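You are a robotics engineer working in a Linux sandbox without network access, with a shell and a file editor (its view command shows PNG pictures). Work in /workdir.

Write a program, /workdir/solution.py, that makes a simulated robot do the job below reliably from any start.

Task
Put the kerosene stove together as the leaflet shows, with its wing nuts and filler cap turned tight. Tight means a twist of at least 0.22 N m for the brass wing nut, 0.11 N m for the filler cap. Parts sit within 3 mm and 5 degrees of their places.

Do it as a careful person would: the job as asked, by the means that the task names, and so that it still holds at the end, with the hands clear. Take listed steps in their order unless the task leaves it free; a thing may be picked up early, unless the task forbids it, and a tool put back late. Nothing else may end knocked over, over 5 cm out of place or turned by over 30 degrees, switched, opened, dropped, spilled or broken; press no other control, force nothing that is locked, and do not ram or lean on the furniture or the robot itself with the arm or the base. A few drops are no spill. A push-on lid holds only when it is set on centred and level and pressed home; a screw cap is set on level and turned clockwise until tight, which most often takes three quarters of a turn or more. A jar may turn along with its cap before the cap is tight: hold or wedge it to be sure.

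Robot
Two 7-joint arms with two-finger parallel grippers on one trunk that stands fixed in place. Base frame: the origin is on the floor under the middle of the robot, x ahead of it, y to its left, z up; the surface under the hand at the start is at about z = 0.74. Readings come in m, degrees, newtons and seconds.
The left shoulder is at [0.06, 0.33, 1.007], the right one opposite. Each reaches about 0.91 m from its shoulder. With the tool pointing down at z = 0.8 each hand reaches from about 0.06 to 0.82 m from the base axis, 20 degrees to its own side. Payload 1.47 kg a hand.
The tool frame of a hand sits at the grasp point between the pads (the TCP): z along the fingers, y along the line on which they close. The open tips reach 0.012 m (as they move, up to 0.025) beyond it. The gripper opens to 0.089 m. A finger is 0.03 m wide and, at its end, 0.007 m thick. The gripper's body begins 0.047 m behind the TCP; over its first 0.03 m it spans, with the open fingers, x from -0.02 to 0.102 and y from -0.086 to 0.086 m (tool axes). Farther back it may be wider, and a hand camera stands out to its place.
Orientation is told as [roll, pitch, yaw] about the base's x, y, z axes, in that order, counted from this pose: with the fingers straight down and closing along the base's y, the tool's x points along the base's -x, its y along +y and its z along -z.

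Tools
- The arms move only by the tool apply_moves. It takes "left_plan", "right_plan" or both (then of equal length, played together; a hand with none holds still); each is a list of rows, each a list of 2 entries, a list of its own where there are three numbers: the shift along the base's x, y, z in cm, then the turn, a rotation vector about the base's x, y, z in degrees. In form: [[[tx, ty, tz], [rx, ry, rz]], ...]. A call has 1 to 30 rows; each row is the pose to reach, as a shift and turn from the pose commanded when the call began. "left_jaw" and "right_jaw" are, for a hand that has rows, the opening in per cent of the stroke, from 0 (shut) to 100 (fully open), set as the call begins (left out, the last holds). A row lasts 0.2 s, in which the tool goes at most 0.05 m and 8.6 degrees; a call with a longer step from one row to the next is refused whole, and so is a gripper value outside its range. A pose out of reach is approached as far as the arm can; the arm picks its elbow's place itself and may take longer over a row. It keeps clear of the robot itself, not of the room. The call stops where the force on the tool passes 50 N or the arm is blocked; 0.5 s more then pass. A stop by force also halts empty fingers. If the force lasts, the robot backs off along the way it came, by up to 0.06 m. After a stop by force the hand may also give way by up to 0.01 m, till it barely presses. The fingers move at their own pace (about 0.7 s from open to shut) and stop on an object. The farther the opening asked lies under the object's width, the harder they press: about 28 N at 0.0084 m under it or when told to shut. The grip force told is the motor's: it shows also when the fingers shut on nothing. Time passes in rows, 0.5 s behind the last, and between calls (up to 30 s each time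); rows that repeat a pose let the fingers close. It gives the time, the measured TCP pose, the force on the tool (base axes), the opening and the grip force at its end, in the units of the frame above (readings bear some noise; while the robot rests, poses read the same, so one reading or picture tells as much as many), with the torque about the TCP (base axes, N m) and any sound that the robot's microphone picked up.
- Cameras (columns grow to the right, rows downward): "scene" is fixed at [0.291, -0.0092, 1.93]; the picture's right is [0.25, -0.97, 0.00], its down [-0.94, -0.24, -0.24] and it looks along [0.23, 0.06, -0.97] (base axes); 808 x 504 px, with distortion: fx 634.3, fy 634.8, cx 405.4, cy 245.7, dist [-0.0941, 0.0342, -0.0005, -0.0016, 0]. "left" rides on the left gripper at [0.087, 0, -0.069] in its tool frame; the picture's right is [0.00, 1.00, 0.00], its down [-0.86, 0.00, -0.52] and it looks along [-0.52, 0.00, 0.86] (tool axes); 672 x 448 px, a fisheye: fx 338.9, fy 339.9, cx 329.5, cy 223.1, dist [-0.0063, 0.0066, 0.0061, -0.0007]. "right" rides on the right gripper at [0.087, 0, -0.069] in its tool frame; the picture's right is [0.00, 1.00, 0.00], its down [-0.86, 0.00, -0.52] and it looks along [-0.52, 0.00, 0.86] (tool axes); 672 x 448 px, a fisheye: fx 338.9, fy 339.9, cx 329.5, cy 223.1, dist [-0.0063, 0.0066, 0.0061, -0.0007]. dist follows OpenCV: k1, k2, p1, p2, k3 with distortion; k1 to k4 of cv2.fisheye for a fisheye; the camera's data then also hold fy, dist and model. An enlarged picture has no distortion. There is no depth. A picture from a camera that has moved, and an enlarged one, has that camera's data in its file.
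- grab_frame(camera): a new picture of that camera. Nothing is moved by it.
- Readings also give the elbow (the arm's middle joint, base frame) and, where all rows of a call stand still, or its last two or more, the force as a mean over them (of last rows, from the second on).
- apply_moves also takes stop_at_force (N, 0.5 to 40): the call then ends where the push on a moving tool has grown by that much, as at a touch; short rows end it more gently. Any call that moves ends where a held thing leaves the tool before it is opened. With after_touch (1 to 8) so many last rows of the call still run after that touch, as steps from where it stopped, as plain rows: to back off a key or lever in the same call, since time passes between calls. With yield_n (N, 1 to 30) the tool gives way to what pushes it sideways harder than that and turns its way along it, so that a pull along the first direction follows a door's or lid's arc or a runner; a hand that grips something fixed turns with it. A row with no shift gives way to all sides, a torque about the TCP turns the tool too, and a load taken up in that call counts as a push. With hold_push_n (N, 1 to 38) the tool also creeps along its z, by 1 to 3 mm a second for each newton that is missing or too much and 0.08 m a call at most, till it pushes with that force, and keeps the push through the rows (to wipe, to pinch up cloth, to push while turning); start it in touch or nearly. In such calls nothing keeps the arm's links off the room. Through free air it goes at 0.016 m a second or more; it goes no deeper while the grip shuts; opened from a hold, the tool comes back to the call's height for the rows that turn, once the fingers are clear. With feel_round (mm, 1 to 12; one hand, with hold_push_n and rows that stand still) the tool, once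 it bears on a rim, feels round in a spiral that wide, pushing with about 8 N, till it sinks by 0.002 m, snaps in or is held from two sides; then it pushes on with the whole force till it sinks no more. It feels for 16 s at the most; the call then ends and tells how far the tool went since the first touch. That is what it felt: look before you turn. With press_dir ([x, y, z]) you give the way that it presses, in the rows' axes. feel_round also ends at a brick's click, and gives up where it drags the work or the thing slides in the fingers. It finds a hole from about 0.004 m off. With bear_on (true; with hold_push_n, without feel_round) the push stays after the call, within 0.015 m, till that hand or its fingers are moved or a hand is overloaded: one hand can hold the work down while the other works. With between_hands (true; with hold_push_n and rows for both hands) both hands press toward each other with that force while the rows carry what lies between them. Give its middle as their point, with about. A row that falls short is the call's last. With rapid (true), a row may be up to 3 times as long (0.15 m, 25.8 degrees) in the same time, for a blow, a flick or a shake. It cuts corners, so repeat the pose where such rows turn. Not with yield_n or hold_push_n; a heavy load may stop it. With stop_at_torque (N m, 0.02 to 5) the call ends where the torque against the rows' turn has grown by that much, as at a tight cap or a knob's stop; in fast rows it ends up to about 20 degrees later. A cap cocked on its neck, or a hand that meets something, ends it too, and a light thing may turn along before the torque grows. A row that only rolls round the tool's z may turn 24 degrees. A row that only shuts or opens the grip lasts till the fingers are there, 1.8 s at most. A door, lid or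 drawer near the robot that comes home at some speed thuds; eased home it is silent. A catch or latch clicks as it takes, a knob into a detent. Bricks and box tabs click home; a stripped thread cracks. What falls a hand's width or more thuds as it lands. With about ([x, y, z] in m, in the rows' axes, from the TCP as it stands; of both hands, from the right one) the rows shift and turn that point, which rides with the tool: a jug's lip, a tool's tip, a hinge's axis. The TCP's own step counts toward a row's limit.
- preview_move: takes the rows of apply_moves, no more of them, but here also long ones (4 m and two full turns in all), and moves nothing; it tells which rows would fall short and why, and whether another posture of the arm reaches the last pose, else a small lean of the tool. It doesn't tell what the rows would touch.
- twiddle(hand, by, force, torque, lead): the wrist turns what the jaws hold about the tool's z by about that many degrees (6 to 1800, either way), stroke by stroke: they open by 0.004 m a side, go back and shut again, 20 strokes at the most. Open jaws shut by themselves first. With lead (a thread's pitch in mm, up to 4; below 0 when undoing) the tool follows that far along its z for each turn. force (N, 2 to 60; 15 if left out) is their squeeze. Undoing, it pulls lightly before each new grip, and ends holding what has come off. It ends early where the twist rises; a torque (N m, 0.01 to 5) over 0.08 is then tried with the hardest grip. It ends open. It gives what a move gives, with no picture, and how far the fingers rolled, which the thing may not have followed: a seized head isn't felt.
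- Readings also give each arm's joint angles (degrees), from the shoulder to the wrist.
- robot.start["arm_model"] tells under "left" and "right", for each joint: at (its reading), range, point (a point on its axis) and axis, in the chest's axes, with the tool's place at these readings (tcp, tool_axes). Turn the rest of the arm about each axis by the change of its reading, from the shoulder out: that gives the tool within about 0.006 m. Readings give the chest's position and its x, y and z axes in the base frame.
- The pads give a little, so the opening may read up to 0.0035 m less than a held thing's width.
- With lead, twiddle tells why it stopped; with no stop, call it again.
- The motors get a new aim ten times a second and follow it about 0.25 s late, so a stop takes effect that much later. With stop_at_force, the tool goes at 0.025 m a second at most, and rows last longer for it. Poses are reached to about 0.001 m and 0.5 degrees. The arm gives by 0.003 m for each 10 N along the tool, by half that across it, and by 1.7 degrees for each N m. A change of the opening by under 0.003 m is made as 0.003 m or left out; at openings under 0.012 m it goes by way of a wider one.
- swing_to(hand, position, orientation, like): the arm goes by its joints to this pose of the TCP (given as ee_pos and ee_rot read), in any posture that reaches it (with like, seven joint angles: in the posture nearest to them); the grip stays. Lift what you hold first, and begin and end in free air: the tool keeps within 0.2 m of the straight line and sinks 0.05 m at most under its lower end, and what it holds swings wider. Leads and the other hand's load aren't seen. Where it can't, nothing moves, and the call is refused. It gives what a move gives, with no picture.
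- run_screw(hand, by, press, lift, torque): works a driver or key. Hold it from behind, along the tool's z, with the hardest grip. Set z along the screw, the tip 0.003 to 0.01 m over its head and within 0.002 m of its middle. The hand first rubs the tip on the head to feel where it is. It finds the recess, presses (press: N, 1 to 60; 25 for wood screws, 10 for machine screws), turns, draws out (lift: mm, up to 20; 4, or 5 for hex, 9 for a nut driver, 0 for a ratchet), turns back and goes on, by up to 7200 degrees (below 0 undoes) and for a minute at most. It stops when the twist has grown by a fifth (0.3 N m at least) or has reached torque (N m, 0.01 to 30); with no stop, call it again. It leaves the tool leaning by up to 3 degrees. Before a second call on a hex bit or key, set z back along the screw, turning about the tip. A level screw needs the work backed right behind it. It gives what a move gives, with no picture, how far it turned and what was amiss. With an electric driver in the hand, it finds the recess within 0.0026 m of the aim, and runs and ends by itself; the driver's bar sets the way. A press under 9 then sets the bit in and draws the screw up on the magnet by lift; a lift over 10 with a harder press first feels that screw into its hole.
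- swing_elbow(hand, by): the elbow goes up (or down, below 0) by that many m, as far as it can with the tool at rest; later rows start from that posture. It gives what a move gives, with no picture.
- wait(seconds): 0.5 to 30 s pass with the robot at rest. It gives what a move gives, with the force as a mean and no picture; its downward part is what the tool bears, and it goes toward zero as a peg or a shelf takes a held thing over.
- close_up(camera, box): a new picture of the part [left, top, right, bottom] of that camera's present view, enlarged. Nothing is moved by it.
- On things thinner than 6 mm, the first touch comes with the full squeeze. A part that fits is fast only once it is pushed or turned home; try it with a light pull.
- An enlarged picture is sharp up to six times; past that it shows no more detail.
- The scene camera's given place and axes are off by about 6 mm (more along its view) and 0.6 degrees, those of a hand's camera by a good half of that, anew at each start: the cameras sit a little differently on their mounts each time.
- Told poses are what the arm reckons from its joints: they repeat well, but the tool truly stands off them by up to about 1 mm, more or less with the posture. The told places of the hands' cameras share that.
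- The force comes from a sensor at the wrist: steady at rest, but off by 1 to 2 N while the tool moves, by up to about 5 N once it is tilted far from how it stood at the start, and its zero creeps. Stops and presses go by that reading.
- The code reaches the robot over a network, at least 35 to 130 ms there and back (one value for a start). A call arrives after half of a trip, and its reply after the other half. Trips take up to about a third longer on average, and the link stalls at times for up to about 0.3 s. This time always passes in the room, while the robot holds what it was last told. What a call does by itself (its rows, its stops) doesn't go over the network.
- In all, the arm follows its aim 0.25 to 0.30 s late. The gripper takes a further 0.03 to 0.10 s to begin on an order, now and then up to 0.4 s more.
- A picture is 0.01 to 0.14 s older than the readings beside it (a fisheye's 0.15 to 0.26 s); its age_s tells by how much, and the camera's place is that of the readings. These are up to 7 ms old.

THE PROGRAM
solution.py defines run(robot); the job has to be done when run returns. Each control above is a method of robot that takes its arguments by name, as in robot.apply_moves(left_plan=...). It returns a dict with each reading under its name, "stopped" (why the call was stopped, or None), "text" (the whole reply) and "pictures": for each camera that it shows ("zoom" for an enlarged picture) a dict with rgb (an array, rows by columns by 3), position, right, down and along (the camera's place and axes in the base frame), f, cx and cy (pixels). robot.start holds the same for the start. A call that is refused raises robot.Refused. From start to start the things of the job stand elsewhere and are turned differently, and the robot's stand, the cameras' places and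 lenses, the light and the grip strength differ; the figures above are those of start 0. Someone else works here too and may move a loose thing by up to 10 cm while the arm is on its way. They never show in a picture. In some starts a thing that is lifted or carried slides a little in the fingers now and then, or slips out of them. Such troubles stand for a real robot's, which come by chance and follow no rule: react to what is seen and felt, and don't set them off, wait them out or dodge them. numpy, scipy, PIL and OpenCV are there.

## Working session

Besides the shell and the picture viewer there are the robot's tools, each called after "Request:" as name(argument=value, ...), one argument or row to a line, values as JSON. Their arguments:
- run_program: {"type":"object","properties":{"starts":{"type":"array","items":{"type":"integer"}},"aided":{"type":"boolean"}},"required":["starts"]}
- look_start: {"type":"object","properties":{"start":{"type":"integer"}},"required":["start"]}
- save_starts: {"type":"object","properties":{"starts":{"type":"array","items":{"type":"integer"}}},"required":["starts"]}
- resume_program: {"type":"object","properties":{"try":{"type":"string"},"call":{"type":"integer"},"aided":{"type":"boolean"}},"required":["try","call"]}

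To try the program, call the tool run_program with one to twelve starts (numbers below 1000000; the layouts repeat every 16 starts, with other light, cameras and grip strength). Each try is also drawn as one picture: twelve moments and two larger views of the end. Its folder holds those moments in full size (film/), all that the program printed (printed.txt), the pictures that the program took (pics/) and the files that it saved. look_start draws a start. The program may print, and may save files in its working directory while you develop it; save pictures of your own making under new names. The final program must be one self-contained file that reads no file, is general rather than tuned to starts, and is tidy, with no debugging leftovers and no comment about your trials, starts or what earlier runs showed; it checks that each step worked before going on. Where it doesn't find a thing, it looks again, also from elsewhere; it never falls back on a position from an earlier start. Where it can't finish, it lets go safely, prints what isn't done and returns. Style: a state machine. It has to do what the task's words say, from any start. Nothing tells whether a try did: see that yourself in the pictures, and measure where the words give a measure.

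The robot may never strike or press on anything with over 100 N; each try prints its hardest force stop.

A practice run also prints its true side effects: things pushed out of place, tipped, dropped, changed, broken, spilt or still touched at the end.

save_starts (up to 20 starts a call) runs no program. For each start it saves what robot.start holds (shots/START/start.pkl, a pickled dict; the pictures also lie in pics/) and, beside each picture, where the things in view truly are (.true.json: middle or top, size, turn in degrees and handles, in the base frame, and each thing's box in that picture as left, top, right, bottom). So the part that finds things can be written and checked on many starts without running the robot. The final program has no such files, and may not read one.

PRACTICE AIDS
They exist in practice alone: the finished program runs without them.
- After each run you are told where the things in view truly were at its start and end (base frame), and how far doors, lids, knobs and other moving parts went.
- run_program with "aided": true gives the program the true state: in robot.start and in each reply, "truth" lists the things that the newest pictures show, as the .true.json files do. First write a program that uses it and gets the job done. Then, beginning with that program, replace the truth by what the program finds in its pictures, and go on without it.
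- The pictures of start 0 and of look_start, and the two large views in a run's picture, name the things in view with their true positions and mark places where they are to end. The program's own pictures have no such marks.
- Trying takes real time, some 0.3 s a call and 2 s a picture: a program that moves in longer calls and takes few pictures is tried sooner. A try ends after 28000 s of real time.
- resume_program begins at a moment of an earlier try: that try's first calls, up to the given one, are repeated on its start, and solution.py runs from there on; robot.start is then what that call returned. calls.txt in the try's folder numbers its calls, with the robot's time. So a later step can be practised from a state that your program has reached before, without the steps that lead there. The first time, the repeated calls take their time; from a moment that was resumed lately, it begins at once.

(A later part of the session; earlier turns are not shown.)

```bash
cd /workdir && cat src/c_vision.py
```

```text
# ------------------------------------------------------------------------------------------------ vision

class View:
    """A picture, with the pose of its camera and of the hand that carries it."""

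    def __init__(self, picture, hand, mount, white):
        axes = np.array([picture["right"], picture["down"], picture["along"]]).T
        self.told = frame(picture["position"])
        self.told[:3, :3] = Rotation.from_matrix(axes).as_matrix()
        self.pose = self.told @ mount
        self.hand, self.white = hand, white
        self.focal = np.array([picture["f"], picture.get("fy", picture["f"])])
        self.centre = np.array([picture["cx"], picture["cy"]])
        self.fisheye = np.array(picture["dist"]) if picture.get("model") == "fisheye" else None
        self.rgb = picture["rgb"]
        self.size = np.array(self.rgb.shape[1::-1])
        self.tones = cv2.GaussianBlur(np.sqrt(self.rgb.astype(np.float32) / 255), (0, 0), 0.8)

    @property
    def eye(self):
        return self.pose[:3, 3]

    def open_field(self):
        """1 where the picture shows the room, 0 where the hand or the lens's rim is in the way."""
        field = (cv2.blur(self.rgb.max(2), (5, 5)) > 3) * self.beside([self.hand])
        return cv2.erode(field, np.ones((9, 9), np.uint8), borderValue=0)

    def beside(self, things):
        """0 where the picture shows one of the things, 1 elsewhere."""
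        field = np.ones(self.rgb.shape[:2], np.float32)
        for thing in things:
            for solid in thing.shape.solids:
                pixels = self.project(carry(thing.pose, solid.skin(0.02)))
                cv2.fillConvexPoly(field, cv2.convexHull(np.clip(pixels, -3000, 3000).astype(np.int32)), 0)
        return field

    def pixels(self, seen):
        """Where points given in the camera's frame lie in the picture."""
        if self.fisheye is None:
            return seen[..., :2] / np.maximum(seen[..., 2:], 1e-6) * self.focal + self.centre
        aside = np.maximum(length(seen[..., :2]), 1e-12)
        angle = np.arctan2(aside, seen[..., 2])
        angle = angle * np.polyval([*self.fisheye[::-1], 1], np.minimum(angle, 1.3) ** 2)
        return seen[..., :2] * (angle / aside)[..., None] * self.focal + self.centre

    def project(self, points):
        return self.pixels((points - self.eye) @ self.pose[:3, :3])

    def inside(self, pixels, border=2):
        return ((pixels > border) & (pixels < self.size - 1 - border)).all(-1)

    @staticmethod
    def sample(image, pixels):
        return cv2.remap(image, pixels.astype(np.float32), None, cv2.INTER_LINEAR)

    def visible_edges(self, thing, others):
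        """The thing's edge points and tangents, in its own frame, that nothing hides from this camera."""
        eye = carry(inverse(thing.pose), self.eye[None])[0]
        edges = np.vstack([thing.shape.edges] + [flank.outline(eye) for flank in thing.shape.flanks])
        points = carry(thing.pose, edges[:, :3])
        return edges[self.inside(self.project(points)) & ~hidden(points, self.eye, (thing, self.hand, *others))]

    def contrast(self, poses, edges):
        """For each of the poses, how much more the picture changes across the edges than along them."""
        pixels = self.project(carry(poses, edges[:, :3]))
        along = unit(self.project(carry(poses, edges[:, :3] + 0.1 * MM * edges[:, 3:])) - pixels)
        reach = max(1.2, 0.8 * MM * self.focal[0] / length(poses[0, :3, 3] - self.eye))
        across, lengthwise = (length(self.sample(self.tones, pixels + way) - self.sample(self.tones, pixels - way))
                              for way in (reach * along[..., ::-1] * (1, -1), reach * along))
        return (self.sample(self.open_field, pixels) * (np.minimum(across, 0.25) - np.minimum(lengthwise, 0.25))).mean(1)

    def trace(self, placed, edges, reach):
        """Looks across each edge point, up to reach to either side, for the picture's own edge."""
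        seen = carry(placed, edges[:, :3])
        pixels = self.pixels(seen)
        along = unit(self.pixels(carry(placed, edges[:, :3] + 0.1 * MM * edges[:, 3:])) - pixels)
        normals = along[:, ::-1] * (1, -1)
        scale = self.focal[0] / np.median(length(seen))
        wide = max(2.0, reach * scale)
        steps = np.arange(-math.ceil(wide) - 1.5, math.ceil(wide) + 1.6, 0.5)
        lines = pixels[:, None] + steps[:, None] * normals[:, None]
        profile = sum(self.sample(self.tones, lines + aside * along[:, None]) for aside in (-1.5, 0, 1.5)) / 3
        contrast, steps = length(profile[:, 4:] - profile[:, :-4]), steps[2:-2]
        before, here, after = contrast[:, :-2], contrast[:, 1:-1], contrast[:, 2:]
        peaks = np.where((here > before) & (here >= after), np.sqrt(here), 0)
        best = np.arange(len(edges)), np.argmax(peaks * np.exp(-(steps[1:-1] / wide) ** 2), 1)
        bend = np.minimum(before[best] - 2 * here[best] + after[best], -1e-6)
        offsets = steps[1:-1][best[1]] + 0.25 * (before[best] - after[best]) / bend
        found = (peaks[best] ** 2 > 0.025) & self.inside(pixels, wide + 3)
        return pixels + offsets[:, None] * normals, normals, found, scale


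@dataclass
class Match:
    """How well a fitted model lies on the picture: the share and number of its edge points that do, of those shown."""
    share: float
    count: int
    shown: int


def solve(thing, views, others, place, spread, reaches, guides=None):
    """Fits parameters so that the thing's edges fall on those of the views.

    place(x) gives the thing's pose in each camera's frame, spread how far each parameter may be from zero,
    reaches how far from the model an edge is looked for in each round. The first round looks at the guides, if given.
    """
    spread = np.array(spread, float)
    x = np.zeros(len(spread))
    match = Match(0.0, 0, 0)
    for reach in reaches:
        traced, total = [], 0
        for index, (view, placed) in enumerate(zip(views, guides or place(x * spread))):
            edges = view.visible_edges(thing.at(view.pose @ placed), others)
            if len(edges):
                pixels, normals, found, scale = view.trace(placed, edges, reach)
                noise = max(0.5, 0.15 * MM * scale)
                traced.append((index, edges[found, :3], pixels[found], normals[found] / noise))
                total += len(edges)

        def misfit(trial):
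            poses = place(trial * spread)
            return np.concatenate([np.zeros(0)] + [dot(views[index].pixels(carry(poses[index], points)) - pixels, normals)
                                                   for index, points, pixels, normals in traced])

        errors, guides = misfit(x), None
        slopes = np.stack([(misfit(x + 0.01 * axis) - errors) / 0.01 for axis in np.eye(len(x))], 1)
        change = np.zeros(len(x))
        for tolerance in np.geomspace(np.percentile(np.r_[np.abs(errors), 0], 75) + 4 * reach / MM, 1.0, 7):
            weights = 0.25 / (1 + ((errors + slopes @ change) / tolerance) ** 2) ** 1.5
            change = -np.linalg.solve(slopes.T * weights @ slopes + np.eye(len(x)), slopes.T * weights @ errors + x)
        x += change
        count = int((np.abs(misfit(x)) < 2).sum())
        match = Match(count / max(total, 1), count, total)
    return x * spread, match


SEEN, CLEAR = 0.4, 0.7
ON_TABLE = (10 * MM, 10 * MM, 0.1 * MM, 0.05, 0.05, 10)
FINE = np.array([2, 1.2, 0.7, 0.5]) * MM
COARSE = np.r_[4 * MM, 3 * MM, FINE]


def fit(thing, views, others=(), spread=ON_TABLE, about=None, reaches=FINE):
    """The thing's pose as the views show it, free by spread along and about the axes of the frame about.

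    The model's size is a little free too, so that a small error in it isn't taken for a change of distance.
    """
    about = frame(thing.position) if about is None else about
    rest = inverse(about) @ thing.pose
    cameras = [inverse(view.pose) @ about for view in views]
    middle = frame(thing.shape.middle)

    def place(x):
        pose = twist(x[:6]) @ rest @ middle @ np.diag([1 + x[6]] * 3 + [1]) @ inverse(middle)
        return [camera @ pose for camera in cameras]

    x, match = solve(thing, views, others, place, [*spread, 0.3 * MM / thing.shape.reach], reaches)
    pose = about @ twist(x[:6]) @ rest
    if not thing.shape.period:
        pose = pose @ frame(yaw=-bearing((inverse(thing.pose) @ pose)[:3, 0]))
    return pose, match


def best_fit(thing, poses, *arguments):
    """The best of the fits that begin at each of the poses."""
    return max((fit(thing.at(pose), *arguments) for pose in poses), key=lambda fitted: fitted[1].share * fitted[1].count)


def best_shift(thing, view, others, half):
    """The thing, shifted along the table by up to half either way, to where its edges lie on the most contrast."""
    edges = view.visible_edges(thing, others)
    if not len(edges):
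        return thing
    steps = span(-half, half, 1.3 * MM)
    poses = frame(np.array(list(itertools.product(steps, steps, [0])))) @ thing.pose
    return thing.at(poses[np.argmax(view.contrast(poses, edges[::1 + len(edges) // 400]))])


def fit_mount(thing, views, others, mount):
    """The way a hand's camera sits on its mount, from views of one thing from several sides."""
    about = frame(thing.position)
    rest = inverse(about) @ thing.pose

    def place(x):
        pose, seat = about @ twist(x[:6]) @ rest, mount @ twist(x[6:12])
        return [inverse(view.told @ seat @ twist(play)) @ pose for view, play in zip(views, x[12:].reshape(-1, 6))]

    spread = [10 * MM, 10 * MM, 0.3 * MM, 0.03, 0.03, 5] + [3 * MM, 3 * MM, 6 * MM] + [0.5] * 3
    spread += ([0.2 * MM] * 3 + [0.03] * 3) * len(views)
    guides = [inverse(view.pose) @ fit(best_shift(thing, view, others, 0.02), [view], others,
                                       (5 * MM, 5 * MM, 8 * MM, 1, 1, 1.5), reaches=COARSE)[0] for view in views]
    x, match = solve(thing, views, others, place, spread, np.r_[MM, FINE], guides)
    return about @ twist(x[:6]) @ rest, mount @ twist(x[6:12]), match


def ramp(values, low, high):
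    return np.clip((values - low) / (high - low), 0, 1)


COLOURS = {
    "green": lambda red, blue, light: ramp(-red, 0.1, 0.3),
    "red": lambda red, blue, light: ramp(red, 0.4, 0.65),
    "brass": lambda red, blue, light: ramp(-blue, 0.12, 0.45) * ramp(-red, -0.5, -0.35),
    "wood": lambda red, blue, light: ramp(red, 0.04, 0.11) * ramp(-blue, 0.0, 0.08) * ramp(-red, -0.45, -0.35),
    "black": lambda red, blue, light: ramp(-light, 0.4, 0.9) * ramp(-np.abs(red), -0.3, -0.15),
}


@dataclass
class Looks:
    """How a part shows from above: round edges and a coloured band at one level (all in mm).

    The same colour just beyond the band counts against it, by the factor apart.
    """
    level: float
    circles: tuple = ()
    colour: str = None
    band: tuple = (0, 0)
    half_length: float = 0
    apart: float = 1


LOOKS = {
    "tank": Looks(98, (27, 41, 64)),
    "plate": Looks(7, (62, 120), "green", (66, 116)),
    "pan ring": Looks(10, (54, 72), "black", (56, 70)),
    "chimney": Looks(84, (57, 60)),
    "wide sleeve": Looks(78, (43, 46)),
    "narrow sleeve": Looks(68, (23, 26)),
    "spreader": Looks(9, (28,), "brass", (0, 26)),
    "rack": Looks(28, (), "wood", (0, 23), half_length=97),
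    "cap": Looks(17, (15,), "red", (0, 14)),
    "dipstick": Looks(8, (), "red", (0, 7), apart=2.5),
    "nut": Looks(9, (), "brass", (0, 8)),
}
CELL = 2 * MM
FAINT, SURE = 0.1, 0.28


def table_colour(views):
    """The colour that one camera gives to the bare table."""
    points = np.array(list(itertools.product(span(0.3, 0.8, 0.01), span(-0.45, 0.45, 0.01), [TABLE])))
    colours = np.vstack([view.sample(view.rgb, pixels[view.inside(pixels)][None])[0]
                         for view in views for pixels in [view.project(points)]]) + 4.0
    ratio = colours[:, 1] / colours[:, 0]
    plain = colours[(ratio > 0.72) & (ratio < 1.15)]
    return np.median(plain[plain[:, 1] > np.percentile(plain[:, 1], 35)], 0)


def coloured(rgb, white, colour):
    """How much each pixel has the colour, from 0 to 1, judged against the table's."""
    red, green, blue = np.moveaxis(np.log((rgb + np.float32(4)) / white.astype(np.float32)), -1, 0)
    return COLOURS[colour](red - green, blue - green, green)


def from_above(views, others, window, level):
    """For each view, the window of a level plane as it shows from straight above, and the weight of each cell."""
    cells = np.stack(np.meshgrid(*(np.arange(low, high, CELL) for low, high in zip(*window)), [TABLE + level],
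                                 indexing="ij"), -1)[:, :, 0].astype(np.float32)
    for view in views:
        pixels = view.project(cells)
        sharpness = view.focal[0] / length(cells - view.eye) ** 2
        weight = view.sample(view.open_field * view.beside(others), pixels) * sharpness ** 2
        if weight.any():
            shrink = max(0.3, 0.4 * CELL * view.focal[0] / (view.eye[2] - TABLE - level))
            yield view, view.sample(cv2.GaussianBlur(view.rgb, (0, 0), shrink), pixels), weight.astype(np.float32)


def votes(looks, views, others, window):
    """How much each cell of the window looks like the part's middle, and the best turn of a long part there."""
    sums, total = 0, 1e-3
    for view, rgb, weight in from_above(views, others, window, looks.level * MM):
        tones = np.sqrt(rgb / np.float32(255))
        down, right = (cv2.Sobel(tones, -1, dx, 1 - dx) / 8 for dx in (0, 1))
        strength = dot(down, down) + dot(right, right) + 0.02 ** 2
        layers = [(dot(down, down) - dot(right, right)) / strength, 2 * dot(down, right) / strength,
                  coloured(rgb, view.white, looks.colour) if looks.colour else 0 * weight]
        sums, total = sums + np.array(layers) * weight, total + weight
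    if np.isscalar(sums):
        return np.zeros((1, 1)), np.zeros((1, 1))
    layers = (sums / total).astype(np.float32)
    extent = int((max([*looks.circles, looks.band[1]]) + looks.half_length + 16) * MM / CELL)
    x, y = np.mgrid[-extent:extent + 1, -extent:extent + 1] * CELL / MM

    def spread(layer, kernel):
        return cv2.filter2D(layer, -1, kernel.astype(np.float32), borderType=cv2.BORDER_CONSTANT)

    parts, turns = [], np.zeros(layers[0].shape)
    if looks.circles:
        rings = sum(np.exp(-((np.hypot(x, y) - radius) / 1.5) ** 2) for radius in looks.circles)
        angle = 2 * np.arctan2(y, x)
        parts.append(spread(layers[0], rings * np.cos(angle) / rings.sum())
                     + spread(layers[1], rings * np.sin(angle) / rings.sum()))
    if looks.colour:
        yaws, scores = np.arange(0, 180 if looks.half_length else 1, 4), []
        for cos, sin in (polar(1, yaw) for yaw in yaws):
            radius = np.hypot(np.maximum(np.abs(x * cos + y * sin) - looks.half_length, 0), y * cos - x * sin)
            band = (radius >= looks.band[0]) & (radius <= looks.band[1])
            rim = (radius > looks.band[1] + 5) & (radius < looks.band[1] + 14)
            scores.append(spread(layers[2], band / band.sum() - looks.apart * rim / rim.sum()))
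        parts.append(np.max(scores, 0))
        turns = yaws[np.argmax(scores, 0)]
    return np.prod(np.maximum(parts, 0), 0) ** (1 / len(parts)), turns


def resting(kind):
    """The pose of a part that lies on the table, relative to the spot under the middle that it is found by."""
    return LYING_DIPSTICK if kind == "dipstick" else np.eye(4)


def best_turn(thing, spot, views, others, yaws):
    """The turn about the spot at which the thing's edges lie on the most contrast, and it lies in no other thing."""
    rest = inverse(spot) @ thing.pose
    above = carry(inverse(thing.pose), thing.position[None] + (0, 0, 9))[0]
    edges = np.vstack([thing.shape.edges] + [flank.outline(above) for flank in thing.shape.flanks])
    poses = spot @ frame(yaw=yaws) @ rest
    skins = carry(poses, thing.shape.skin[::len(thing.shape.skin) // 50])
    score = -sum(1.0 * (other.distance(skins, 0.0).min(1) < -3 * MM) for other in others)
    return poses[np.argmax(score + sum(view.contrast(poses, edges) for view in views))]


def clearest(views, point, others, count=3):
    """The views that show the point best."""
    def sharpness(view):
        pixel = view.project(point[None])
        shown = (view.inside(pixel, 15)[0] and view.sample(view.open_field, pixel[None])[0, 0] > 0.5
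                 and not hidden(point[None], view.eye, others)[0])
        return shown * view.focal[0] * (view.eye[2] - point[2]) / length(view.eye - point) ** 2
    return sorted((view for view in views if sharpness(view) > 0), key=sharpness, reverse=True)[:count]


def search(kind, views, others, window, count=1):
    """The things of a kind that seem to rest within the window, best first, each with its score.

    The search ends early once it is sure of as many as count.
    """
    looks, shape = LOOKS[kind], SHAPES[kind]
    border = int((shape.radius + 0.015) / CELL)
    window = np.array(window) + np.array([[-1], [1]]) * border * CELL
    scores, turns = votes(looks, views, [other for other in others if other.top[2] > TABLE + looks.level * MM], window)
    scores[:border] = scores[-border:] = scores[:, :border] = scores[:, -border:] = 0
    found = []
    for _ in range(count + 6):
        cell = np.unravel_index(np.argmax(scores), scores.shape)
        vote = float(scores[cell])
        if vote < FAINT or sum(score >= max(vote, SURE) for score, _ in found) >= count:
            break
        cv2.circle(scores, (int(cell[1]), int(cell[0])), int(max(0.022, 0.6 * shape.radius) / CELL), 0, -1)
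        spot = frame((*(window[0] + CELL * np.array(cell)), TABLE), yaw=turns[cell])
        near = [other for other in others if length(other.position - spot[:3, 3]) < 0.45]
        chosen = clearest(views, spot[:3, 3] + (0, 0, looks.level * MM), near)
        if chosen and all(other.distance(spot[None, :3, 3] + (0, 0, 2 * MM))[0] > 2 * MM for other in near):
            thing, match = settle(Thing(kind, shape, spot @ resting(kind)), chosen, near)
            if all(other.distance(thing.skin).min() > -4 * MM for other in near):
                found.append((vote * math.sqrt(match.share), thing))
    return sorted((entry for entry in found if entry[0] >= FAINT), key=lambda entry: -entry[0])


def settle(thing, views, others):
    """A thing on the table whose place is roughly known, turned and shifted to where the views show it."""
    if (thing.shape.period or lean(thing.pose) > 45) and thing.kind != "rack":
        spot = frame((thing.pose @ inverse(resting(thing.kind)))[:3, 3])
        thing = thing.at(best_turn(thing, spot, views, others, np.arange(0, thing.shape.period or 360, 1.5)))
    pose, match = fit_on_table(thing, views, others, np.r_[np.clip(thing.shape.radius / 15, 2 * MM, 8 * MM), 3 * MM, FINE])
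    return thing.at(pose), match


def fit_on_table(thing, views, others, reaches=FINE):
    """The pose of a thing that rests on the table."""
    if thing.kind == "rack":
        poses = [thing.pose @ frame((x * MM, 0, 0)) for x in (0, -5, 5, -10, 10)]
        return best_fit(thing, poses, views, others, ON_TABLE, None, reaches)
    if thing.kind != "dipstick":
        return fit(thing, views, others, reaches=reaches)
    head = frame(carry(thing.pose, np.array([[0, 0, 42.25 * MM]]))[0], yaw=bearing(thing.pose[:3, 2]))
    return fit(thing, views, others, (5 * MM, 5 * MM, 0.2 * MM, 0.01, 1.5, 10), head, reaches)


def find_near(thing, views, others):
    """The pose of a thing that rests on the table within some millimetres of where it is thought to be."""
    fits = [fit_on_table(thing, views, others, COARSE)]
    about = frame(thing.middle)
    for heading, yaw in itertools.product(range(0, 360, 90), (-8, 8)):
        if fits[-1][1].share < CLEAR:
            start = about @ frame((*polar(4 * MM, heading + 5 * yaw), 0), yaw=yaw) @ inverse(about) @ thing.pose
            fits.append(fit_on_table(thing.at(start), views, others, COARSE))
    return max(fits, key=lambda fitted: fitted[1].share)


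def search_stove(stove, parts, view, others):
    """The pose of a stove that was moved, found by the highest of its parts that are round about its middle."""
    landmark = max((part for part in parts if part.shape.radius > 0.04), key=lambda part: part.top[2])
    looks = replace(LOOKS[landmark.kind], level=LOOKS[landmark.kind].level + (landmark.position[2] - TABLE) / MM)
    window = np.array(around(stove.position, 0.27))
    scores = votes(looks, [view], [], window)[0]
    spot = window[0] + CELL * np.array(np.unravel_index(np.argmax(scores), scores.shape))
    poses = frame((*spot, TABLE), yaw=bearing(stove.pose[:3, 0]) + np.arange(-30, 31, 5))
    return best_fit(stove, poses, [view], others, ON_TABLE, frame((*spot, TABLE)), COARSE)


def wicks_in(rack, views, others):
    """The wicks that stand in the rack, whose holes lie toward one of its ends."""
    def stocked(yaw):
        wicks = [Thing("wick", SHAPES["wick"], rack.pose @ frame(yaw=yaw) @ frame(np.array(hole) * MM))
                 for hole in RACK_HOLES]
        spread = (MM, MM, 0.1 * MM, 0.1, 0.1, 0.1)
        fits = [fit(wick, clearest(views, wick.middle + (0, 0, 0.02), others), others, spread) for wick in wicks]
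        return [(wick, match.share) for wick, (_, match) in zip(wicks, fits) if match.share >= SEEN]
    return [wick for wick, _ in max(stocked(0), stocked(180), key=lambda stock: sum(share for _, share in stock))]
```

```bash
cd /workdir && cat src/d_arm.py src/e_bench.py
```

```text
# -------------------------------------------------------------------------------------------------- arms

STROKE = 0.089
CAMERA = frame((0.087, 0, -0.069), pitch=-31.17) @ frame(yaw=90)


def straight(start, end, step=0.04, turn=8.0):
    """Poses along the straight way from one pose to another."""
    shift, rotation = step_between(start, end)
    count = max(1, math.ceil(length(shift) / step), math.ceil(length(rotation) / turn))
    poses = np.array([twist(np.r_[0, 0, 0, rotation * (index + 1) / count]) @ start for index in range(count)])
    poses[:, :3, 3] = start[:3, 3] + shift * np.arange(1, count + 1)[:, None] / count
    return poses


class Link:
    """The robot and its newest readings."""

    def __init__(self, robot):
        self.robot, self.readings = robot, dict(robot.start)

    def call(self, control, **arguments):
        try:
            reply = getattr(self.robot, control)(**arguments)
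        except self.robot.Refused as refusal:
            raise Trouble(f"{control} was refused: {refusal}") from None
        self.readings.update(reply)
        return reply


@dataclass
class Load:
    """What a hand holds, with its pose in the tool frame: now, and as it was taken."""
    thing: Thing
    pose: np.ndarray
    grip: Grip
    taken: np.ndarray = None


class Arm:
    """One arm with its gripper and camera."""

    UPPER, FOREARM, HAND = (0.293, 0.0525), (0.3425, 0.0775), (0.247, 0.076)

    def __init__(self, link, side):
        self.link, self.side = link, side
        self.outward = 1 if side == "left" else -1
        self.shoulder = np.array([0.06, 0.33 * self.outward, 1.007])
        self.aim = self.pose
        self.mount = np.eye(4)
        self.white = None
        self.lens = View(link.readings["pictures"][side], None, self.mount, None)
        self.load = None

    def reading(self, name):
        return np.array(self.link.readings[f"{self.side}_{name}"], float)

    @property
    def pose(self):
        return tool_pose(self.reading("ee_pos"), *self.reading("ee_rot"))

    @property
    def opening(self):
        return float(self.reading("width"))

    @property
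    def yaw(self):
        return tool_angles(self.aim)[2]

    @property
    def holding(self):
        return self.load is not None and abs(self.opening - self.load.grip.width) < LOOSE

    def joints(self, poses):
        """The joint angles that give the poses with the elbow straight up, and how much room they leave."""
        across, along = poses[..., :3, 0], poses[..., :3, 2]
        hub = poses[..., :3, 3] - self.HAND[0] * along - self.shoulder
        upper, lower = math.hypot(*self.UPPER), math.hypot(*self.FOREARM)
        kinks = math.atan2(*self.UPPER[::-1]), math.atan2(*self.FOREARM[::-1])
        forearm = unit(hub * (1, 1, 0))
        for _ in range(10):
            offset = unit(forearm - dot(forearm, along)[..., None] * along)
            wrist = hub - self.HAND[1] * offset
            reach, heading = length(wrist), np.arctan2(wrist[..., 1], wrist[..., 0])
            elbow = np.arccos(np.clip((upper ** 2 + lower ** 2 - reach ** 2) / (2 * upper * lower), -1, 1)) - sum(kinks)
            lift = (np.arctan2(length(wrist[..., :2]), wrist[..., 2]) - kinks[0]
                    - np.arccos(np.clip((upper ** 2 + reach ** 2 - lower ** 2) / (2 * upper * reach), -1, 1)))
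            slope = lift + np.pi - elbow
            forearm = np.stack([np.sin(slope) * np.cos(heading), np.sin(slope) * np.sin(heading), np.cos(slope)], -1)
        normal = np.stack([-np.sin(heading), np.cos(heading), 0 * heading], -1)
        hinge = unit(np.cross(forearm, along))
        roll = np.arctan2(dot(np.cross(normal, hinge), forearm), dot(normal, hinge))
        bend = np.arccos(np.clip(dot(forearm, along), -1, 1))
        spin = np.arctan2(dot(np.cross(offset, across), along), dot(offset, across))
        angles = np.degrees(np.stack([heading, lift, 0 * lift, np.pi - elbow, roll, bend, spin], -1))
        room = np.min([(upper + lower - 0.006 - reach) * 400, (length(wrist[..., :2]) - 0.12) * 400,
                       174 - angles[..., 3], angles[..., 5] - 12, 110 - np.abs(angles[..., 4]),
                       152 - np.abs(angles[..., 6]), 110 - np.abs(angles[..., 0])], 0)
        return angles * np.where(np.arange(7) % 2, 1, -self.outward), room

    def room(self, poses):
        """Roughly how many degrees the tightest joint has to spare at each pose; below zero it is out of reach."""
        return self.joints(poses)[1]

    def within_reach(self, pose, room):
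        """The pose, drawn in toward the shoulder or pushed out from it until the joints have that much room."""
        outward = unit((pose[:3, 3] - self.shoulder) * (1, 1, 0))
        poses = frame(np.array(sorted(span(-0.2, 0.12, 0.005), key=abs))[:, None] * outward) @ pose
        return poses[np.argmax(self.room(poses) >= room)]

    def swept(self, waypoints, step, turn):
        """Poses along the way through the waypoints, going round the shoulder and never past the wrist's stop."""
        offset, angles = waypoints[:, :3, 3] - self.shoulder, tool_angles(waypoints)
        spin = wrap(angles[:, 2] - bearing(offset) - 180)
        knots = np.column_stack([bearing(offset), length(offset[:, :2]), offset[:, 2], angles[:, :2], spin])
        shares = np.linspace(0, len(knots) - 1, 60 * len(knots) - 59)
        for _ in range(2):
            heading, radius, height, roll, pitch, spin = (np.interp(shares, range(len(knots)), k) for k in knots.T)
            offset = np.column_stack([radius * np.cos(np.radians(heading)), radius * np.sin(np.radians(heading)), height])
            poses = tool_pose(self.shoulder + offset, roll, pitch, spin + heading + 180)
            shifts, turns = step_between(poses[:-1], poses[1:])
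            rows = np.r_[0, np.cumsum(np.maximum(length(shifts) / step, length(turns) / turn) + 1e-9)]
            shares = np.interp(np.linspace(0, rows[-1], math.ceil(rows[-1]) + 1), rows, shares)
        return poses[1:]

    def follow(self, poses, opening=None, **options):
        """Goes through the poses, one a row; tells why the robot stopped on the way, if it did."""
        poses = np.reshape(poses, (-1, 4, 4))
        if opening is not None:
            options[f"{self.side}_jaw"] = float(np.clip(100 * opening / STROKE, 0, 100))
        while len(poses):
            shifts, turns = step_between(self.aim, poses[:30])
            for index in range(1, len(turns)):
                if length(turns[index] - turns[index - 1]) > 180:
                    turns[index] *= 1 - 360 / length(turns[index])
            count = max(1, int(np.argmax(np.r_[length(turns), 360] > 200)))
            rows = [[(100 * shift).tolist(), turn.tolist()] for shift, turn in zip(shifts[:count], turns[:count])]
            stopped = self.link.call("apply_moves", **{f"{self.side}_plan": rows}, **options)["stopped"]
            self.aim, poses = poses[count - 1], poses[count:]
            if stopped or not self.is_at(self.aim):
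                self.aim = self.pose
                return stopped or "it fell short"
        return None

    def is_at(self, pose):
        shift, turn = step_between(self.pose, pose)
        return length(shift) < 8 * MM and length(turn) < 5

    @property
    def twisted(self):
        """Whether the shoulder has wound itself up, so that its first joint may soon reach a stop."""
        return abs(self.reading("joint angles")[0] - self.joints(self.pose)[0][0]) > 80

    def go(self, pose, opening=None, step=0.04, **options):
        return self.follow(straight(self.aim, pose, step), opening, **options)

    def touch(self, pose, force=4.0, step=5 * MM):
        """Goes slowly toward the pose; tells whether it met something on the way."""
        return bool(self.go(pose, step=step, stop_at_force=force))

    def set_jaws(self, opening):
        self.follow(self.aim, opening)

    def line_up(self, pose):
        if self.go(pose, step=0.015):
            raise Trouble(f"the {self.side} hand was stopped while lining up")

    def roll(self, pose, angle, pace, **options):
        """Takes up the pose, then turns the wrist clockwise by the angle, at most by pace in a row."""
        poses = pose @ frame(yaw=span(0, angle, pace))
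        return self.follow([*straight(self.aim, pose), *poses[1:], poses[-1]], **options)

    def rise(self, height):
        """Goes straight up, by as much of the height as is within reach."""
        poses = straight(self.aim, shifted(self.aim, z=height), 0.02)
        poses = poses[:max(1, int(np.argmin(np.r_[self.room(poses), -np.inf] > min(0, self.room(self.aim) - 1))))]
        return self.follow([*poses, poses[-1]])

    def swing(self, pose):
        """Goes by the joints to a pose in free air, into the posture with the elbow up."""
        reply = self.link.call("swing_to", hand=self.side, position=pose[:3, 3].tolist(),
                               orientation=tool_angles(pose).tolist(), like=self.joints(pose)[0].tolist())
        self.aim = self.pose if reply["stopped"] else pose
        if reply["stopped"]:
            raise Trouble(f"the {self.side} arm was stopped in a swing ({reply['stopped']})")

    @property
    def rest_pose(self):
        return self.round_shoulder(22, 0.31, 1.16)

    def round_shoulder(self, heading, radius, height, pitch=0.0):
        """A pose with the camera on the far side; the heading counts toward the arm's own side."""
        heading *= self.outward
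        return tool_pose((*(self.shoulder[:2] + polar(radius, heading)), height), 0, pitch, heading + 180)

    def hand(self, pose=None, opening=None):
        shape = hand_shape(self.opening if opening is None else opening)
        return Thing("hand", shape, self.pose if pose is None else pose)

    def look(self, points=None, margin=0.0):
        """A picture from the hand's camera: the whole view, or an enlarged one of the points and a margin round them."""
        if points is None:
            picture = self.link.call("grab_frame", camera=self.side)["pictures"][self.side]
            return View(picture, self.hand(), self.mount, self.white)
        seen = carry(inverse(self.pose @ CAMERA @ self.mount), points)
        pixels, size, border = self.lens.pixels(seen), self.lens.size, 8 + margin * self.lens.focal / length(seen).min()
        low, high = np.clip(pixels.min(0) - border, 0, size), np.clip(pixels.max(0) + border, 0, size)
        half = np.clip((high - low).max() / 2, 45, size.min() / 2)
        middle = np.clip((low + high) / 2, half, size - half)
        box = [int(value) for value in (*(middle - half), *(middle + half))]
        picture = self.link.call("close_up", camera=self.side, box=box)["pictures"]["zoom"]
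        return View(picture, self.hand(), self.mount, self.white)


# ------------------------------------------------------------------------------------ the table and paths

ROOMY = 0.03
HEADROOM = TABLE + 0.265


def hull(points):
    return cv2.convexHull(points[:, :2].astype(np.float32))[:, 0]


def footprint(*things):
    return hull(np.vstack([thing.skin for thing in things]))


def outside(outline, point):
    """How far the point lies outside the outline; inside it is below zero."""
    return -cv2.pointPolygonTest(outline, (float(point[0]), float(point[1])), True)


def gap(one, other):
    return min(outside(outline, point) for outline, points in ((one, other), (other, one)) for point in points)


class Bench:
    """What stands where, and the ways round it.

    The parts' common outline lies on the table, and neither the leaflet nor a wall stands within it.
    """

    def __init__(self, arms):
        self.arms = arms
        self.things = []
        self.holders = {}
        self.stake_out(np.float32([(0.1, -0.3), (0.7, -0.3), (0.7, 0.4), (0.1, 0.4)]))

    def stake_out(self, outline):
        """Notes the outline, and how far back and to the sides the hands may go."""
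        xs, ys = np.linspace(outline, np.roll(outline, 1, 0), 30).reshape(-1, 2).T
        self.outline, self.across = outline, span(ys.min(), ys.max(), 0.02)
        self.back = np.where(np.abs(ys - self.across[:, None]) < 0.15, xs, 0).max(1) + 0.09
        self.sides = min(ys.min() - 0.22, -0.6), max(ys.max() + 0.22, 0.6)

    def all(self, kind):
        return [thing for thing in self.things if thing.kind == kind]

    @property
    def tank(self):
        return self.all("tank")[0]

    def others(self, *left_out):
        return [thing for thing in self.things if thing not in left_out]

    def contents(self, holder):
        return [part for part in self.holders if self.holders[part] is holder]

    def put(self, thing, pose):
        """Notes a thing's pose; what sits in or on it goes along."""
        for part in self.contents(thing):
            part.pose = pose @ inverse(thing.pose) @ part.pose
        thing.pose = pose

    def loose(self, kind):
        return [thing for thing in self.all(kind) if self.holders.get(thing) is not self.tank]

    def forget(self, thing):
        for part in (*self.contents(thing), thing):
            self.things.remove(part)
            self.holders.pop(part, None)

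    def clearance(self, poses, opening, obstacles, load=None):
        """How near the hand and its load come to anything at each pose; only the fingertips may near the table."""
        skin = hand_shape(opening).skin
        body = np.flatnonzero(skin[:, 2] < -0.015)
        if load:
            shape = load.thing.shape
            skin = np.vstack([skin, carry(load.pose, shape.skin[::max(1, len(shape.skin) // 600)])])
        points = carry(poses, skin)
        x, y, z = np.moveaxis(points, -1, 0).copy()
        nearest = np.maximum(np.interp(y, self.across, self.back) - x, z - HEADROOM).clip(max=ROOMY)
        nearest = np.minimum(nearest, np.minimum(y - self.sides[0], self.sides[1] - y))
        for thing in obstacles:
            low, high = thing.extent(ROOMY)
            near = (z < high[2]) & (y > low[1]) & (y < high[1]) & (x > low[0]) & (x < high[0])
            if near.any():
                nearest[near] = np.minimum(nearest[near], thing.distance(points[near], ROOMY))
        nearest[:, body] = np.minimum(nearest[:, body] - 2.5 * MM * (nearest[:, body] < ROOMY), z[:, body] - TABLE - 8 * MM)
        return nearest.min(-1)

    def obstacles(self, arm):
        return self.others(arm.load and arm.load.thing) + [other.hand() for other in self.arms if other is not arm]

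    @staticmethod
    def route(arm, ends, clearance):
        """The rows of a way from one end to the other, up, across and down, or None if none is free."""
        slack, tightest = clearance(ends), min(0, arm.room(ends).min() - 1)

        def ways():
            if length(ends[1, :2, 3] - ends[0, :2, 3]) < 0.05:
                yield ends
            for height, room in itertools.product(np.arange(ends[:, 2, 3].max(), 1.24, 0.035), (2, 15)):
                climbs = [[arm.within_reach(shifted(end, z=share * (height - end[2, 3])), share * room)
                           for share in (0.25, 0.5, 0.75, 1)] for end in ends]
                across = arm.swept(np.array([climb[-1] for climb in climbs]), 0.15, 40)[:-1]
                yield np.array([ends[0], *climbs[0], *(arm.within_reach(pose, room) for pose in across),
                                *climbs[1][::-1], ends[1]])

        for way in ways():
            poses = arm.swept(way, 0.015, 6)
            allowed = [room + 0.2 * (length(shifts[:, :2]) + 2 * MM * length(turns))
                       for room, (shifts, turns) in zip(slack, (step_between(poses, end) for end in ends))]
            needed = np.minimum(np.min(allowed, 0), ROOMY) - 3 * MM
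            if arm.room(poses).min() >= tightest and all(
                    (clearance(poses[part::4]) >= needed[part::4]).all() for part in range(min(4, len(poses)))):
                pace = arm.load.grip.pace if arm.load else 1
                return arm.swept(way, 0.04 * pace, 8 * pace)
        return None

    def move(self, arm, goal, opening=None):
        """Takes the hand, and what it holds, to the goal, if need be by way of its rest pose."""
        widest, obstacles = max(arm.opening, opening or 0), self.obstacles(arm)
        for stops in ([arm.aim, goal], [arm.aim, arm.rest_pose, goal]):
            legs = [self.route(arm, np.array(ends), lambda poses: self.clearance(poses, widest, obstacles, arm.load))
                    for ends in zip(stops, stops[1:])]
            if all(leg is not None for leg in legs):
                stopped = arm.follow(np.vstack([*legs, goal[None]]), opening)
                if stopped:
                    raise Trouble(f"the {arm.side} hand was stopped on its way ({stopped})")
                return
        raise Trouble(f"the {arm.side} hand has no free way")

    def park(self, arm):
        try:
            if not arm.is_at(arm.rest_pose):
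                self.move(arm, arm.rest_pose)
        except Trouble:
            if not arm.twisted or arm.aim[2, 3] < HEADROOM + 0.1:
                raise
        if arm.twisted:
            arm.swing(arm.rest_pose)

    def travel(self, arm, goal, opening=None):
        """Moves one hand, with the other one out of the way."""
        for other in self.arms:
            if other is not arm or (arm.twisted and not arm.load):
                self.park(other)
        self.move(arm, goal, opening)

    def viewpoints(self, arm, point, distances):
        """Free poses from which the hand's camera faces the point, with the camera's lean from upright for each."""
        grid = np.array(list(itertools.product(range(0, 360, 20), (-15, 0, 15, 30, 45), (-25, 0, 25), distances)))
        poses = tool_pose((0, 0, 0), grid[:, 2], grid[:, 1], grid[:, 0])
        cameras = poses @ CAMERA
        poses[:, :3, 3] = point - grid[:, 3:] * cameras[:, :3, 2] - cameras[:, :3, 3]
        poses = poses[(arm.room(poses) > 8) & (poses[:, 2, 3] > TABLE + 0.14)]
        if len(poses):
            poses = poses[self.clearance(poses, arm.opening, self.obstacles(arm)) >= ROOMY]
        return poses, np.degrees(np.arccos(-(poses @ CAMERA)[:, 2, 2]))
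```

```bash
cd /workdir && cat src/f_planner.py
```

```text
# ---------------------------------------------------------------------------------------------- planning

POST_REACH = 0.665
SLID = ("tank", "rack")


@dataclass
class Errand:
    """A part's way to its seat or to another place on the table; the tank and the rack are slid there."""
    thing: Thing
    arm: Arm
    grip: Grip
    goal: np.ndarray
    seat: Seat
    effort: float


class Planner:
    """Chooses what to move next, with which hand and by which grip."""

    def __init__(self, bench):
        self.bench, self.arms = bench, bench.arms
        self.failures = []

    def effort(self, arm, poses, opening, lift, obstacles, steepest=62):
        """What speaks against each pose of the hand and the way straight up from it: infinite where it can't be."""
        leans = np.degrees(np.arccos(np.clip(-poses[:, 2, 2], -1, 1)))
        room = np.minimum(arm.room(poses), arm.room(shifted(poses, z=lift))) * (leans < steepest)
        efforts = np.where(room > 0, np.maximum(0, 25 - room) / 10 + np.maximum(0, leans - 35) / 4, np.inf)
        gaps = np.where(room > 0, ROOMY, 0)
        for height in (0, 0.025, 0.05, 0.08, 0.11, 0.14, 0.17, 0.2):
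            free = gaps > MM
            if free.any():
                gaps[free] = np.minimum(gaps[free], self.bench.clearance(shifted(poses[free], z=height), opening, obstacles))
        return efforts + np.where(gaps > MM, np.maximum(0, 8 * MM - gaps) / (4 * MM), np.inf)

    def effort_in_sight(self, arm, poses, opening, lift, obstacles):
        """The effort, and more where the camera of the lifted hand can't see its fingertips or their place below."""
        lifted = shifted(poses, z=lift)
        tips = carry(np.array([poses, lifted]), np.array([(0, -6, 15), (0, 6, 15)]) * MM)
        eyes = np.broadcast_to((lifted @ CAMERA)[:, None, :3, 3], tips.shape)
        blind = hidden(tips.reshape(-1, 3), eyes.reshape(-1, 3), obstacles).reshape(tips.shape[:3]).mean((0, 2))
        return self.effort(arm, poses, opening, lift, obstacles) + 2.5 * blind

    def doubt(self, thing, arm, holds):
        """What speaks against each hold because the hand has failed on the thing before, the more so with one like it."""
        return sum(0.3 + 1.5 * (length(step_between(failed.grip.pose, holds)[1]) < 25)
                   for failed in self.failures if failed.thing is thing and failed.arm is arm)

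    def errand(self, thing, goals=(), seat=ON_THE_TABLE, obstacles=None, grips=None):
        """The easiest way to pick a thing up and to put it at one of the goals, if there are any; or None."""
        grips, turns = (grips, [0]) if grips else GRIPS[thing.kind]
        if obstacles is None:
            obstacles = self.bench.others(thing, *self.bench.contents(thing))
        best = Errand(thing, None, None, None, seat, np.inf)
        for grip, arm in itertools.product(grips, self.arms):
            if best.effort <= grip.cost:
                continue
            holds = frame(yaw=np.array(turns)) @ grip.pose
            efforts = (grip.cost + self.doubt(thing, arm, holds)
                       + self.effort_in_sight(arm, thing.pose @ holds, grip.opening, grip.lift, obstacles))
            known, options = {}, []
            for index in np.argsort(efforts):
                if efforts[index] >= min([best.effort] + [option.effort + 0.5 for option in options]):
                    break
                there = [0.0]
                if len(goals):
                    poses = shifted(goals @ holds[index], z=seat.rest)
                    keys = [tuple(np.round(pose, 4).flat) for pose in poses]
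                    if any(key not in known for key in keys):
                        lift = seat.hover * MM - seat.rest
                        known.update(zip(keys, self.effort_in_sight(arm, poses, grip.release, lift, obstacles)))
                    there = [known[key] for key in keys]
                goal = goals[np.argmin(there)] if len(goals) else None
                options.append(Errand(thing, arm, grip.turned(turns[index]), goal, seat, efforts[index] + min(there)))
            options = sorted((option for option in options if option.effort < best.effort), key=lambda option: option.effort)
            best = next((option for option in options[:2] if not len(goals) or self.has_paths(option, obstacles)), best)
        return best if best.arm else None

    def has_paths(self, errand, obstacles):
        arm, grip = errand.arm, errand.grip
        load = Load(errand.thing, inverse(grip.pose), grip)
        obstacles = obstacles + [other.hand(other.rest_pose, STROKE) for other in self.arms if other is not arm]
        above = shifted(errand.thing.pose @ grip.pose, z=grip.lift)
        there = shifted(errand.goal @ grip.pose, z=errand.seat.hover * MM)
        legs = [(arm.rest_pose, above, grip.opening, None)]
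        if errand.thing.kind not in SLID:
            legs.append((above, there, grip.width, load))
        return all(self.bench.route(arm, np.array(ends), lambda poses: self.bench.clearance(poses, opening, obstacles, held))
                   is not None for *ends, opening, held in legs)

    def to_seat(self, thing, seat, obstacles=None):
        return self.errand(thing, self.bench.tank.pose @ seat.pose(np.array(seat.yaws)), seat, obstacles)

    def next_errand(self, seat):
        """The errand that fills the seat, or one that has to come before it."""
        first = self.fetch_tank_near() if not self.bench.contents(self.bench.tank) else None
        if seat.kind == "plate":
            first = self.clear_under_plate(seat)
        if first:
            return first
        parts = self.bench.loose(seat.kind)
        errands = filter(None, (self.to_seat(part, seat) for part in parts))
        errand = next(errands, None) if seat.kind == "wick" else min(errands, key=lambda e: e.effort, default=None)
        for part in parts:
            errand = errand or (self.relay(part, seat) if self.errand(part) else self.uncover(part))
        if not errand:
            raise Trouble(f"no hand can bring the {seat.kind} to its place")
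        return errand

    def spots(self, thing, kept_free=()):
        """Free places for the thing on the table, the best first."""
        outlines = [footprint(other) for other in self.bench.others(thing)] + list(kept_free)
        tank, radius, rated = self.bench.tank, thing.shape.reach, []
        for spot in itertools.product(span(0.24, 0.76, 0.02), span(-0.5, 0.6, 0.02), [TABLE]):
            if outside(self.bench.outline, spot) < -radius:
                room = min(length(spot - tank.position) - 0.17, *(outside(outline, spot) for outline in outlines)) - radius
                farthest = max(length(arm.shoulder[:2] - spot[:2]) for arm in self.arms)
                if room > 0.015:
                    rated.append((0.15 * farthest - min(room, 0.06), spot))
        chosen = []
        for _, spot in sorted(rated):
            if all(length(other - spot) > 0.06 for other in chosen):
                chosen.append(np.array(spot))
        return chosen[:16]

    def relay(self, thing, seat=None, kept_free=()):
        """An errand that puts the thing where it is easy to pick up again and, if given, to take to its seat."""
        obstacles = self.bench.others(thing)
        for spot in self.spots(thing, kept_free):
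            goals = frame(spot, yaw=np.arange(0, 360, 30)) @ resting(thing.kind)
            if not self.errand(thing, goals):
                continue
            onward = [self.to_seat(thing.at(goal), seat, obstacles) if seat else self.errand(thing.at(goal), obstacles=obstacles)
                      for goal in (goals if thing.shape.period or thing.kind == "dipstick" else goals[:1])]
            efforts = np.resize([errand.effort if errand else np.inf for errand in onward], len(goals))
            for tolerance in (0.5, 2, 5):
                usable = goals[efforts < efforts.min() + tolerance]
                errand = len(usable) and self.errand(thing, usable)
                if errand:
                    return errand
        return None

    def fetch_tank_near(self):
        """An errand toward having all three posts within reach of an upright hand, or None if they are.

        The tank is drawn by its foremost stub, and may swing round behind it.
        """
        tank = self.bench.tank
        middle = tank.position[:2]
        posts, stubs = (np.array(list(spots)) @ tank.pose[:2, :2].T * MM for spots in (POSTS, HANDLES))

        def farthest(shift):
            return np.min([length(middle + posts + shift - arm.shoulder[:2]) for arm in self.arms], 0).max()

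        if farthest(0) < POST_REACH + 0.01:
            return None
        outlines = {thing: footprint(thing) for thing in self.bench.others(tank, *self.bench.holders)}
        base, options = footprint(tank), []
        for shift in np.array(list(itertools.product(span(-0.2, 0.04, 0.01), span(-0.16, 0.16, 0.01)))):
            if POST_REACH - 0.03 < farthest(shift) < POST_REACH and outside(self.bench.outline, middle + shift) < -0.055:
                lead = int(np.argmax(stubs @ shift))
                swing = (unit(stubs[lead]) - unit(shift)) * min(0.4 * length(shift), 0.06)
                end = hull(np.vstack([base + shift, base + shift + swing]))
                swept = hull(np.vstack([base, end]))
                blockers = [thing for thing, outline in outlines.items()
                            if gap(swept, outline) < 6 * MM or gap(end, outline) < min(0.03, gap(base, outline))]
                cost = length(shift) + length(swing) + sum(0.02 + 3 * thing.shape.reach for thing in blockers)
                options.append((cost, shift, lead, swept, blockers))
        for _, shift, lead, swept, blockers in sorted(options, key=lambda option: option[0])[:12]:
            if not blockers:
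                errand = self.errand(tank, shifted(tank.pose, *shift)[None], grips=handle_grips(list(HANDLES)[lead]))
            else:
                errand = blockers[0].kind != "rack" and self.relay(blockers[0], kept_free=[swept])
            if errand:
                return errand
        raise Trouble("the tank is out of reach and can't be drawn nearer")

    def clear_under_plate(self, seat):
        """An errand that moves a nut or the pan ring from where the seated plate would bar the way to it, or None."""
        plate = Thing("plate", SHAPES["plate"], self.bench.tank.pose @ seat.pose())
        for part in self.bench.loose("nut") + self.bench.loose("pan ring"):
            now = self.errand(part)
            then = self.errand(part, obstacles=[plate, *self.bench.others(part, *self.bench.all("plate"))])
            if now and (not then or then.effort > now.effort + 1):
                errand = self.relay(part)
                if errand:
                    return errand
        return None

    def uncover(self, part):
        """An errand that moves a neighbour away from a part which no hand can get at, or None."""
        outline = footprint(part)
        neighbours = self.bench.others(part, self.bench.tank, *self.bench.holders)
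        for blocker in sorted(neighbours, key=lambda thing: gap(footprint(thing), outline))[:3]:
            rest = self.bench.others(part, blocker, *self.bench.contents(blocker))
            if self.errand(part, obstacles=rest):
                errand = self.nudge(blocker, part, rest) if blocker.kind == "rack" else self.relay(blocker, None, [outline])
                if errand:
                    return errand
        return None

    def nudge(self, rack, part, rest):
        """An errand that slides the rack a little, so that the part beside it can be picked up."""
        options = []
        for distance, heading in itertools.product((0.02, 0.035), range(0, 360, 45)):
            moved = rack.at(shifted(rack.pose, *polar(distance, bearing(rack.pose[:3, 0]) + heading)))
            on_table = outside(self.bench.outline, moved.position) < max(-0.025, outside(self.bench.outline, rack.position))
            if on_table and all(gap(footprint(rack, moved), footprint(thing)) > min(5 * MM, gap(footprint(rack), footprint(thing)) - MM)
                                for thing in (part, *rest)):
                afterwards, errand = self.errand(part, obstacles=[moved, *rest]), self.errand(rack, moved.pose[None])
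                if afterwards and errand:
                    options.append((afterwards.effort + 20 * distance, errand))
        return min(options, key=lambda option: option[0], default=(0, None))[1]

    def set_down(self, arm):
        """An errand that puts what the hand holds on a free place of the table, or None."""
        thing, obstacles = arm.load.thing, self.bench.others(arm.load.thing)
        for spot in self.spots(thing):
            goals = frame(spot, yaw=np.array(ANY_TURN)) @ resting(thing.kind)
            efforts = self.effort(arm, goals @ inverse(arm.load.pose), arm.load.grip.release, arm.load.grip.lift, obstacles)
            if efforts.min() < np.inf:
                return Errand(thing, arm, arm.load.grip, goals[np.argmin(efforts)], ON_THE_TABLE, efforts.min())
        return None

    def turning_room(self, thing, point, thread):
        """The hand that can turn farthest with its TCP at the point, with the highest and the lowest free yaw."""
        arcs = []
        for arm in self.arms:
            yaws = bearing(point - arm.shoulder) + 180 + np.arange(-145, 146, 5)
            efforts = self.effort(arm, tool_pose(point, yaw=yaws), thread.wide * MM, 0.02, self.bench.others(thing))
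            for free, run in itertools.groupby(zip(yaws, efforts), lambda entry: entry[1] < 4):
                run = np.array(list(run))
                if free:
                    arcs.append((min(np.ptp(run[:, 0]), 250) - 10 * run[:, 1].mean(), arm, run[-1, 0], run[0, 0]))
        _, arm, high, low = max(arcs, key=lambda arc: arc[0], default=(0, None, 0, 0))
        if high - low < (195 if thread.winged else 30):
            raise Trouble(f"no hand has room to turn the {thing.kind}")
        excess = max(0, high - low - 220) / 2
        return arm, high - excess, low + excess
```

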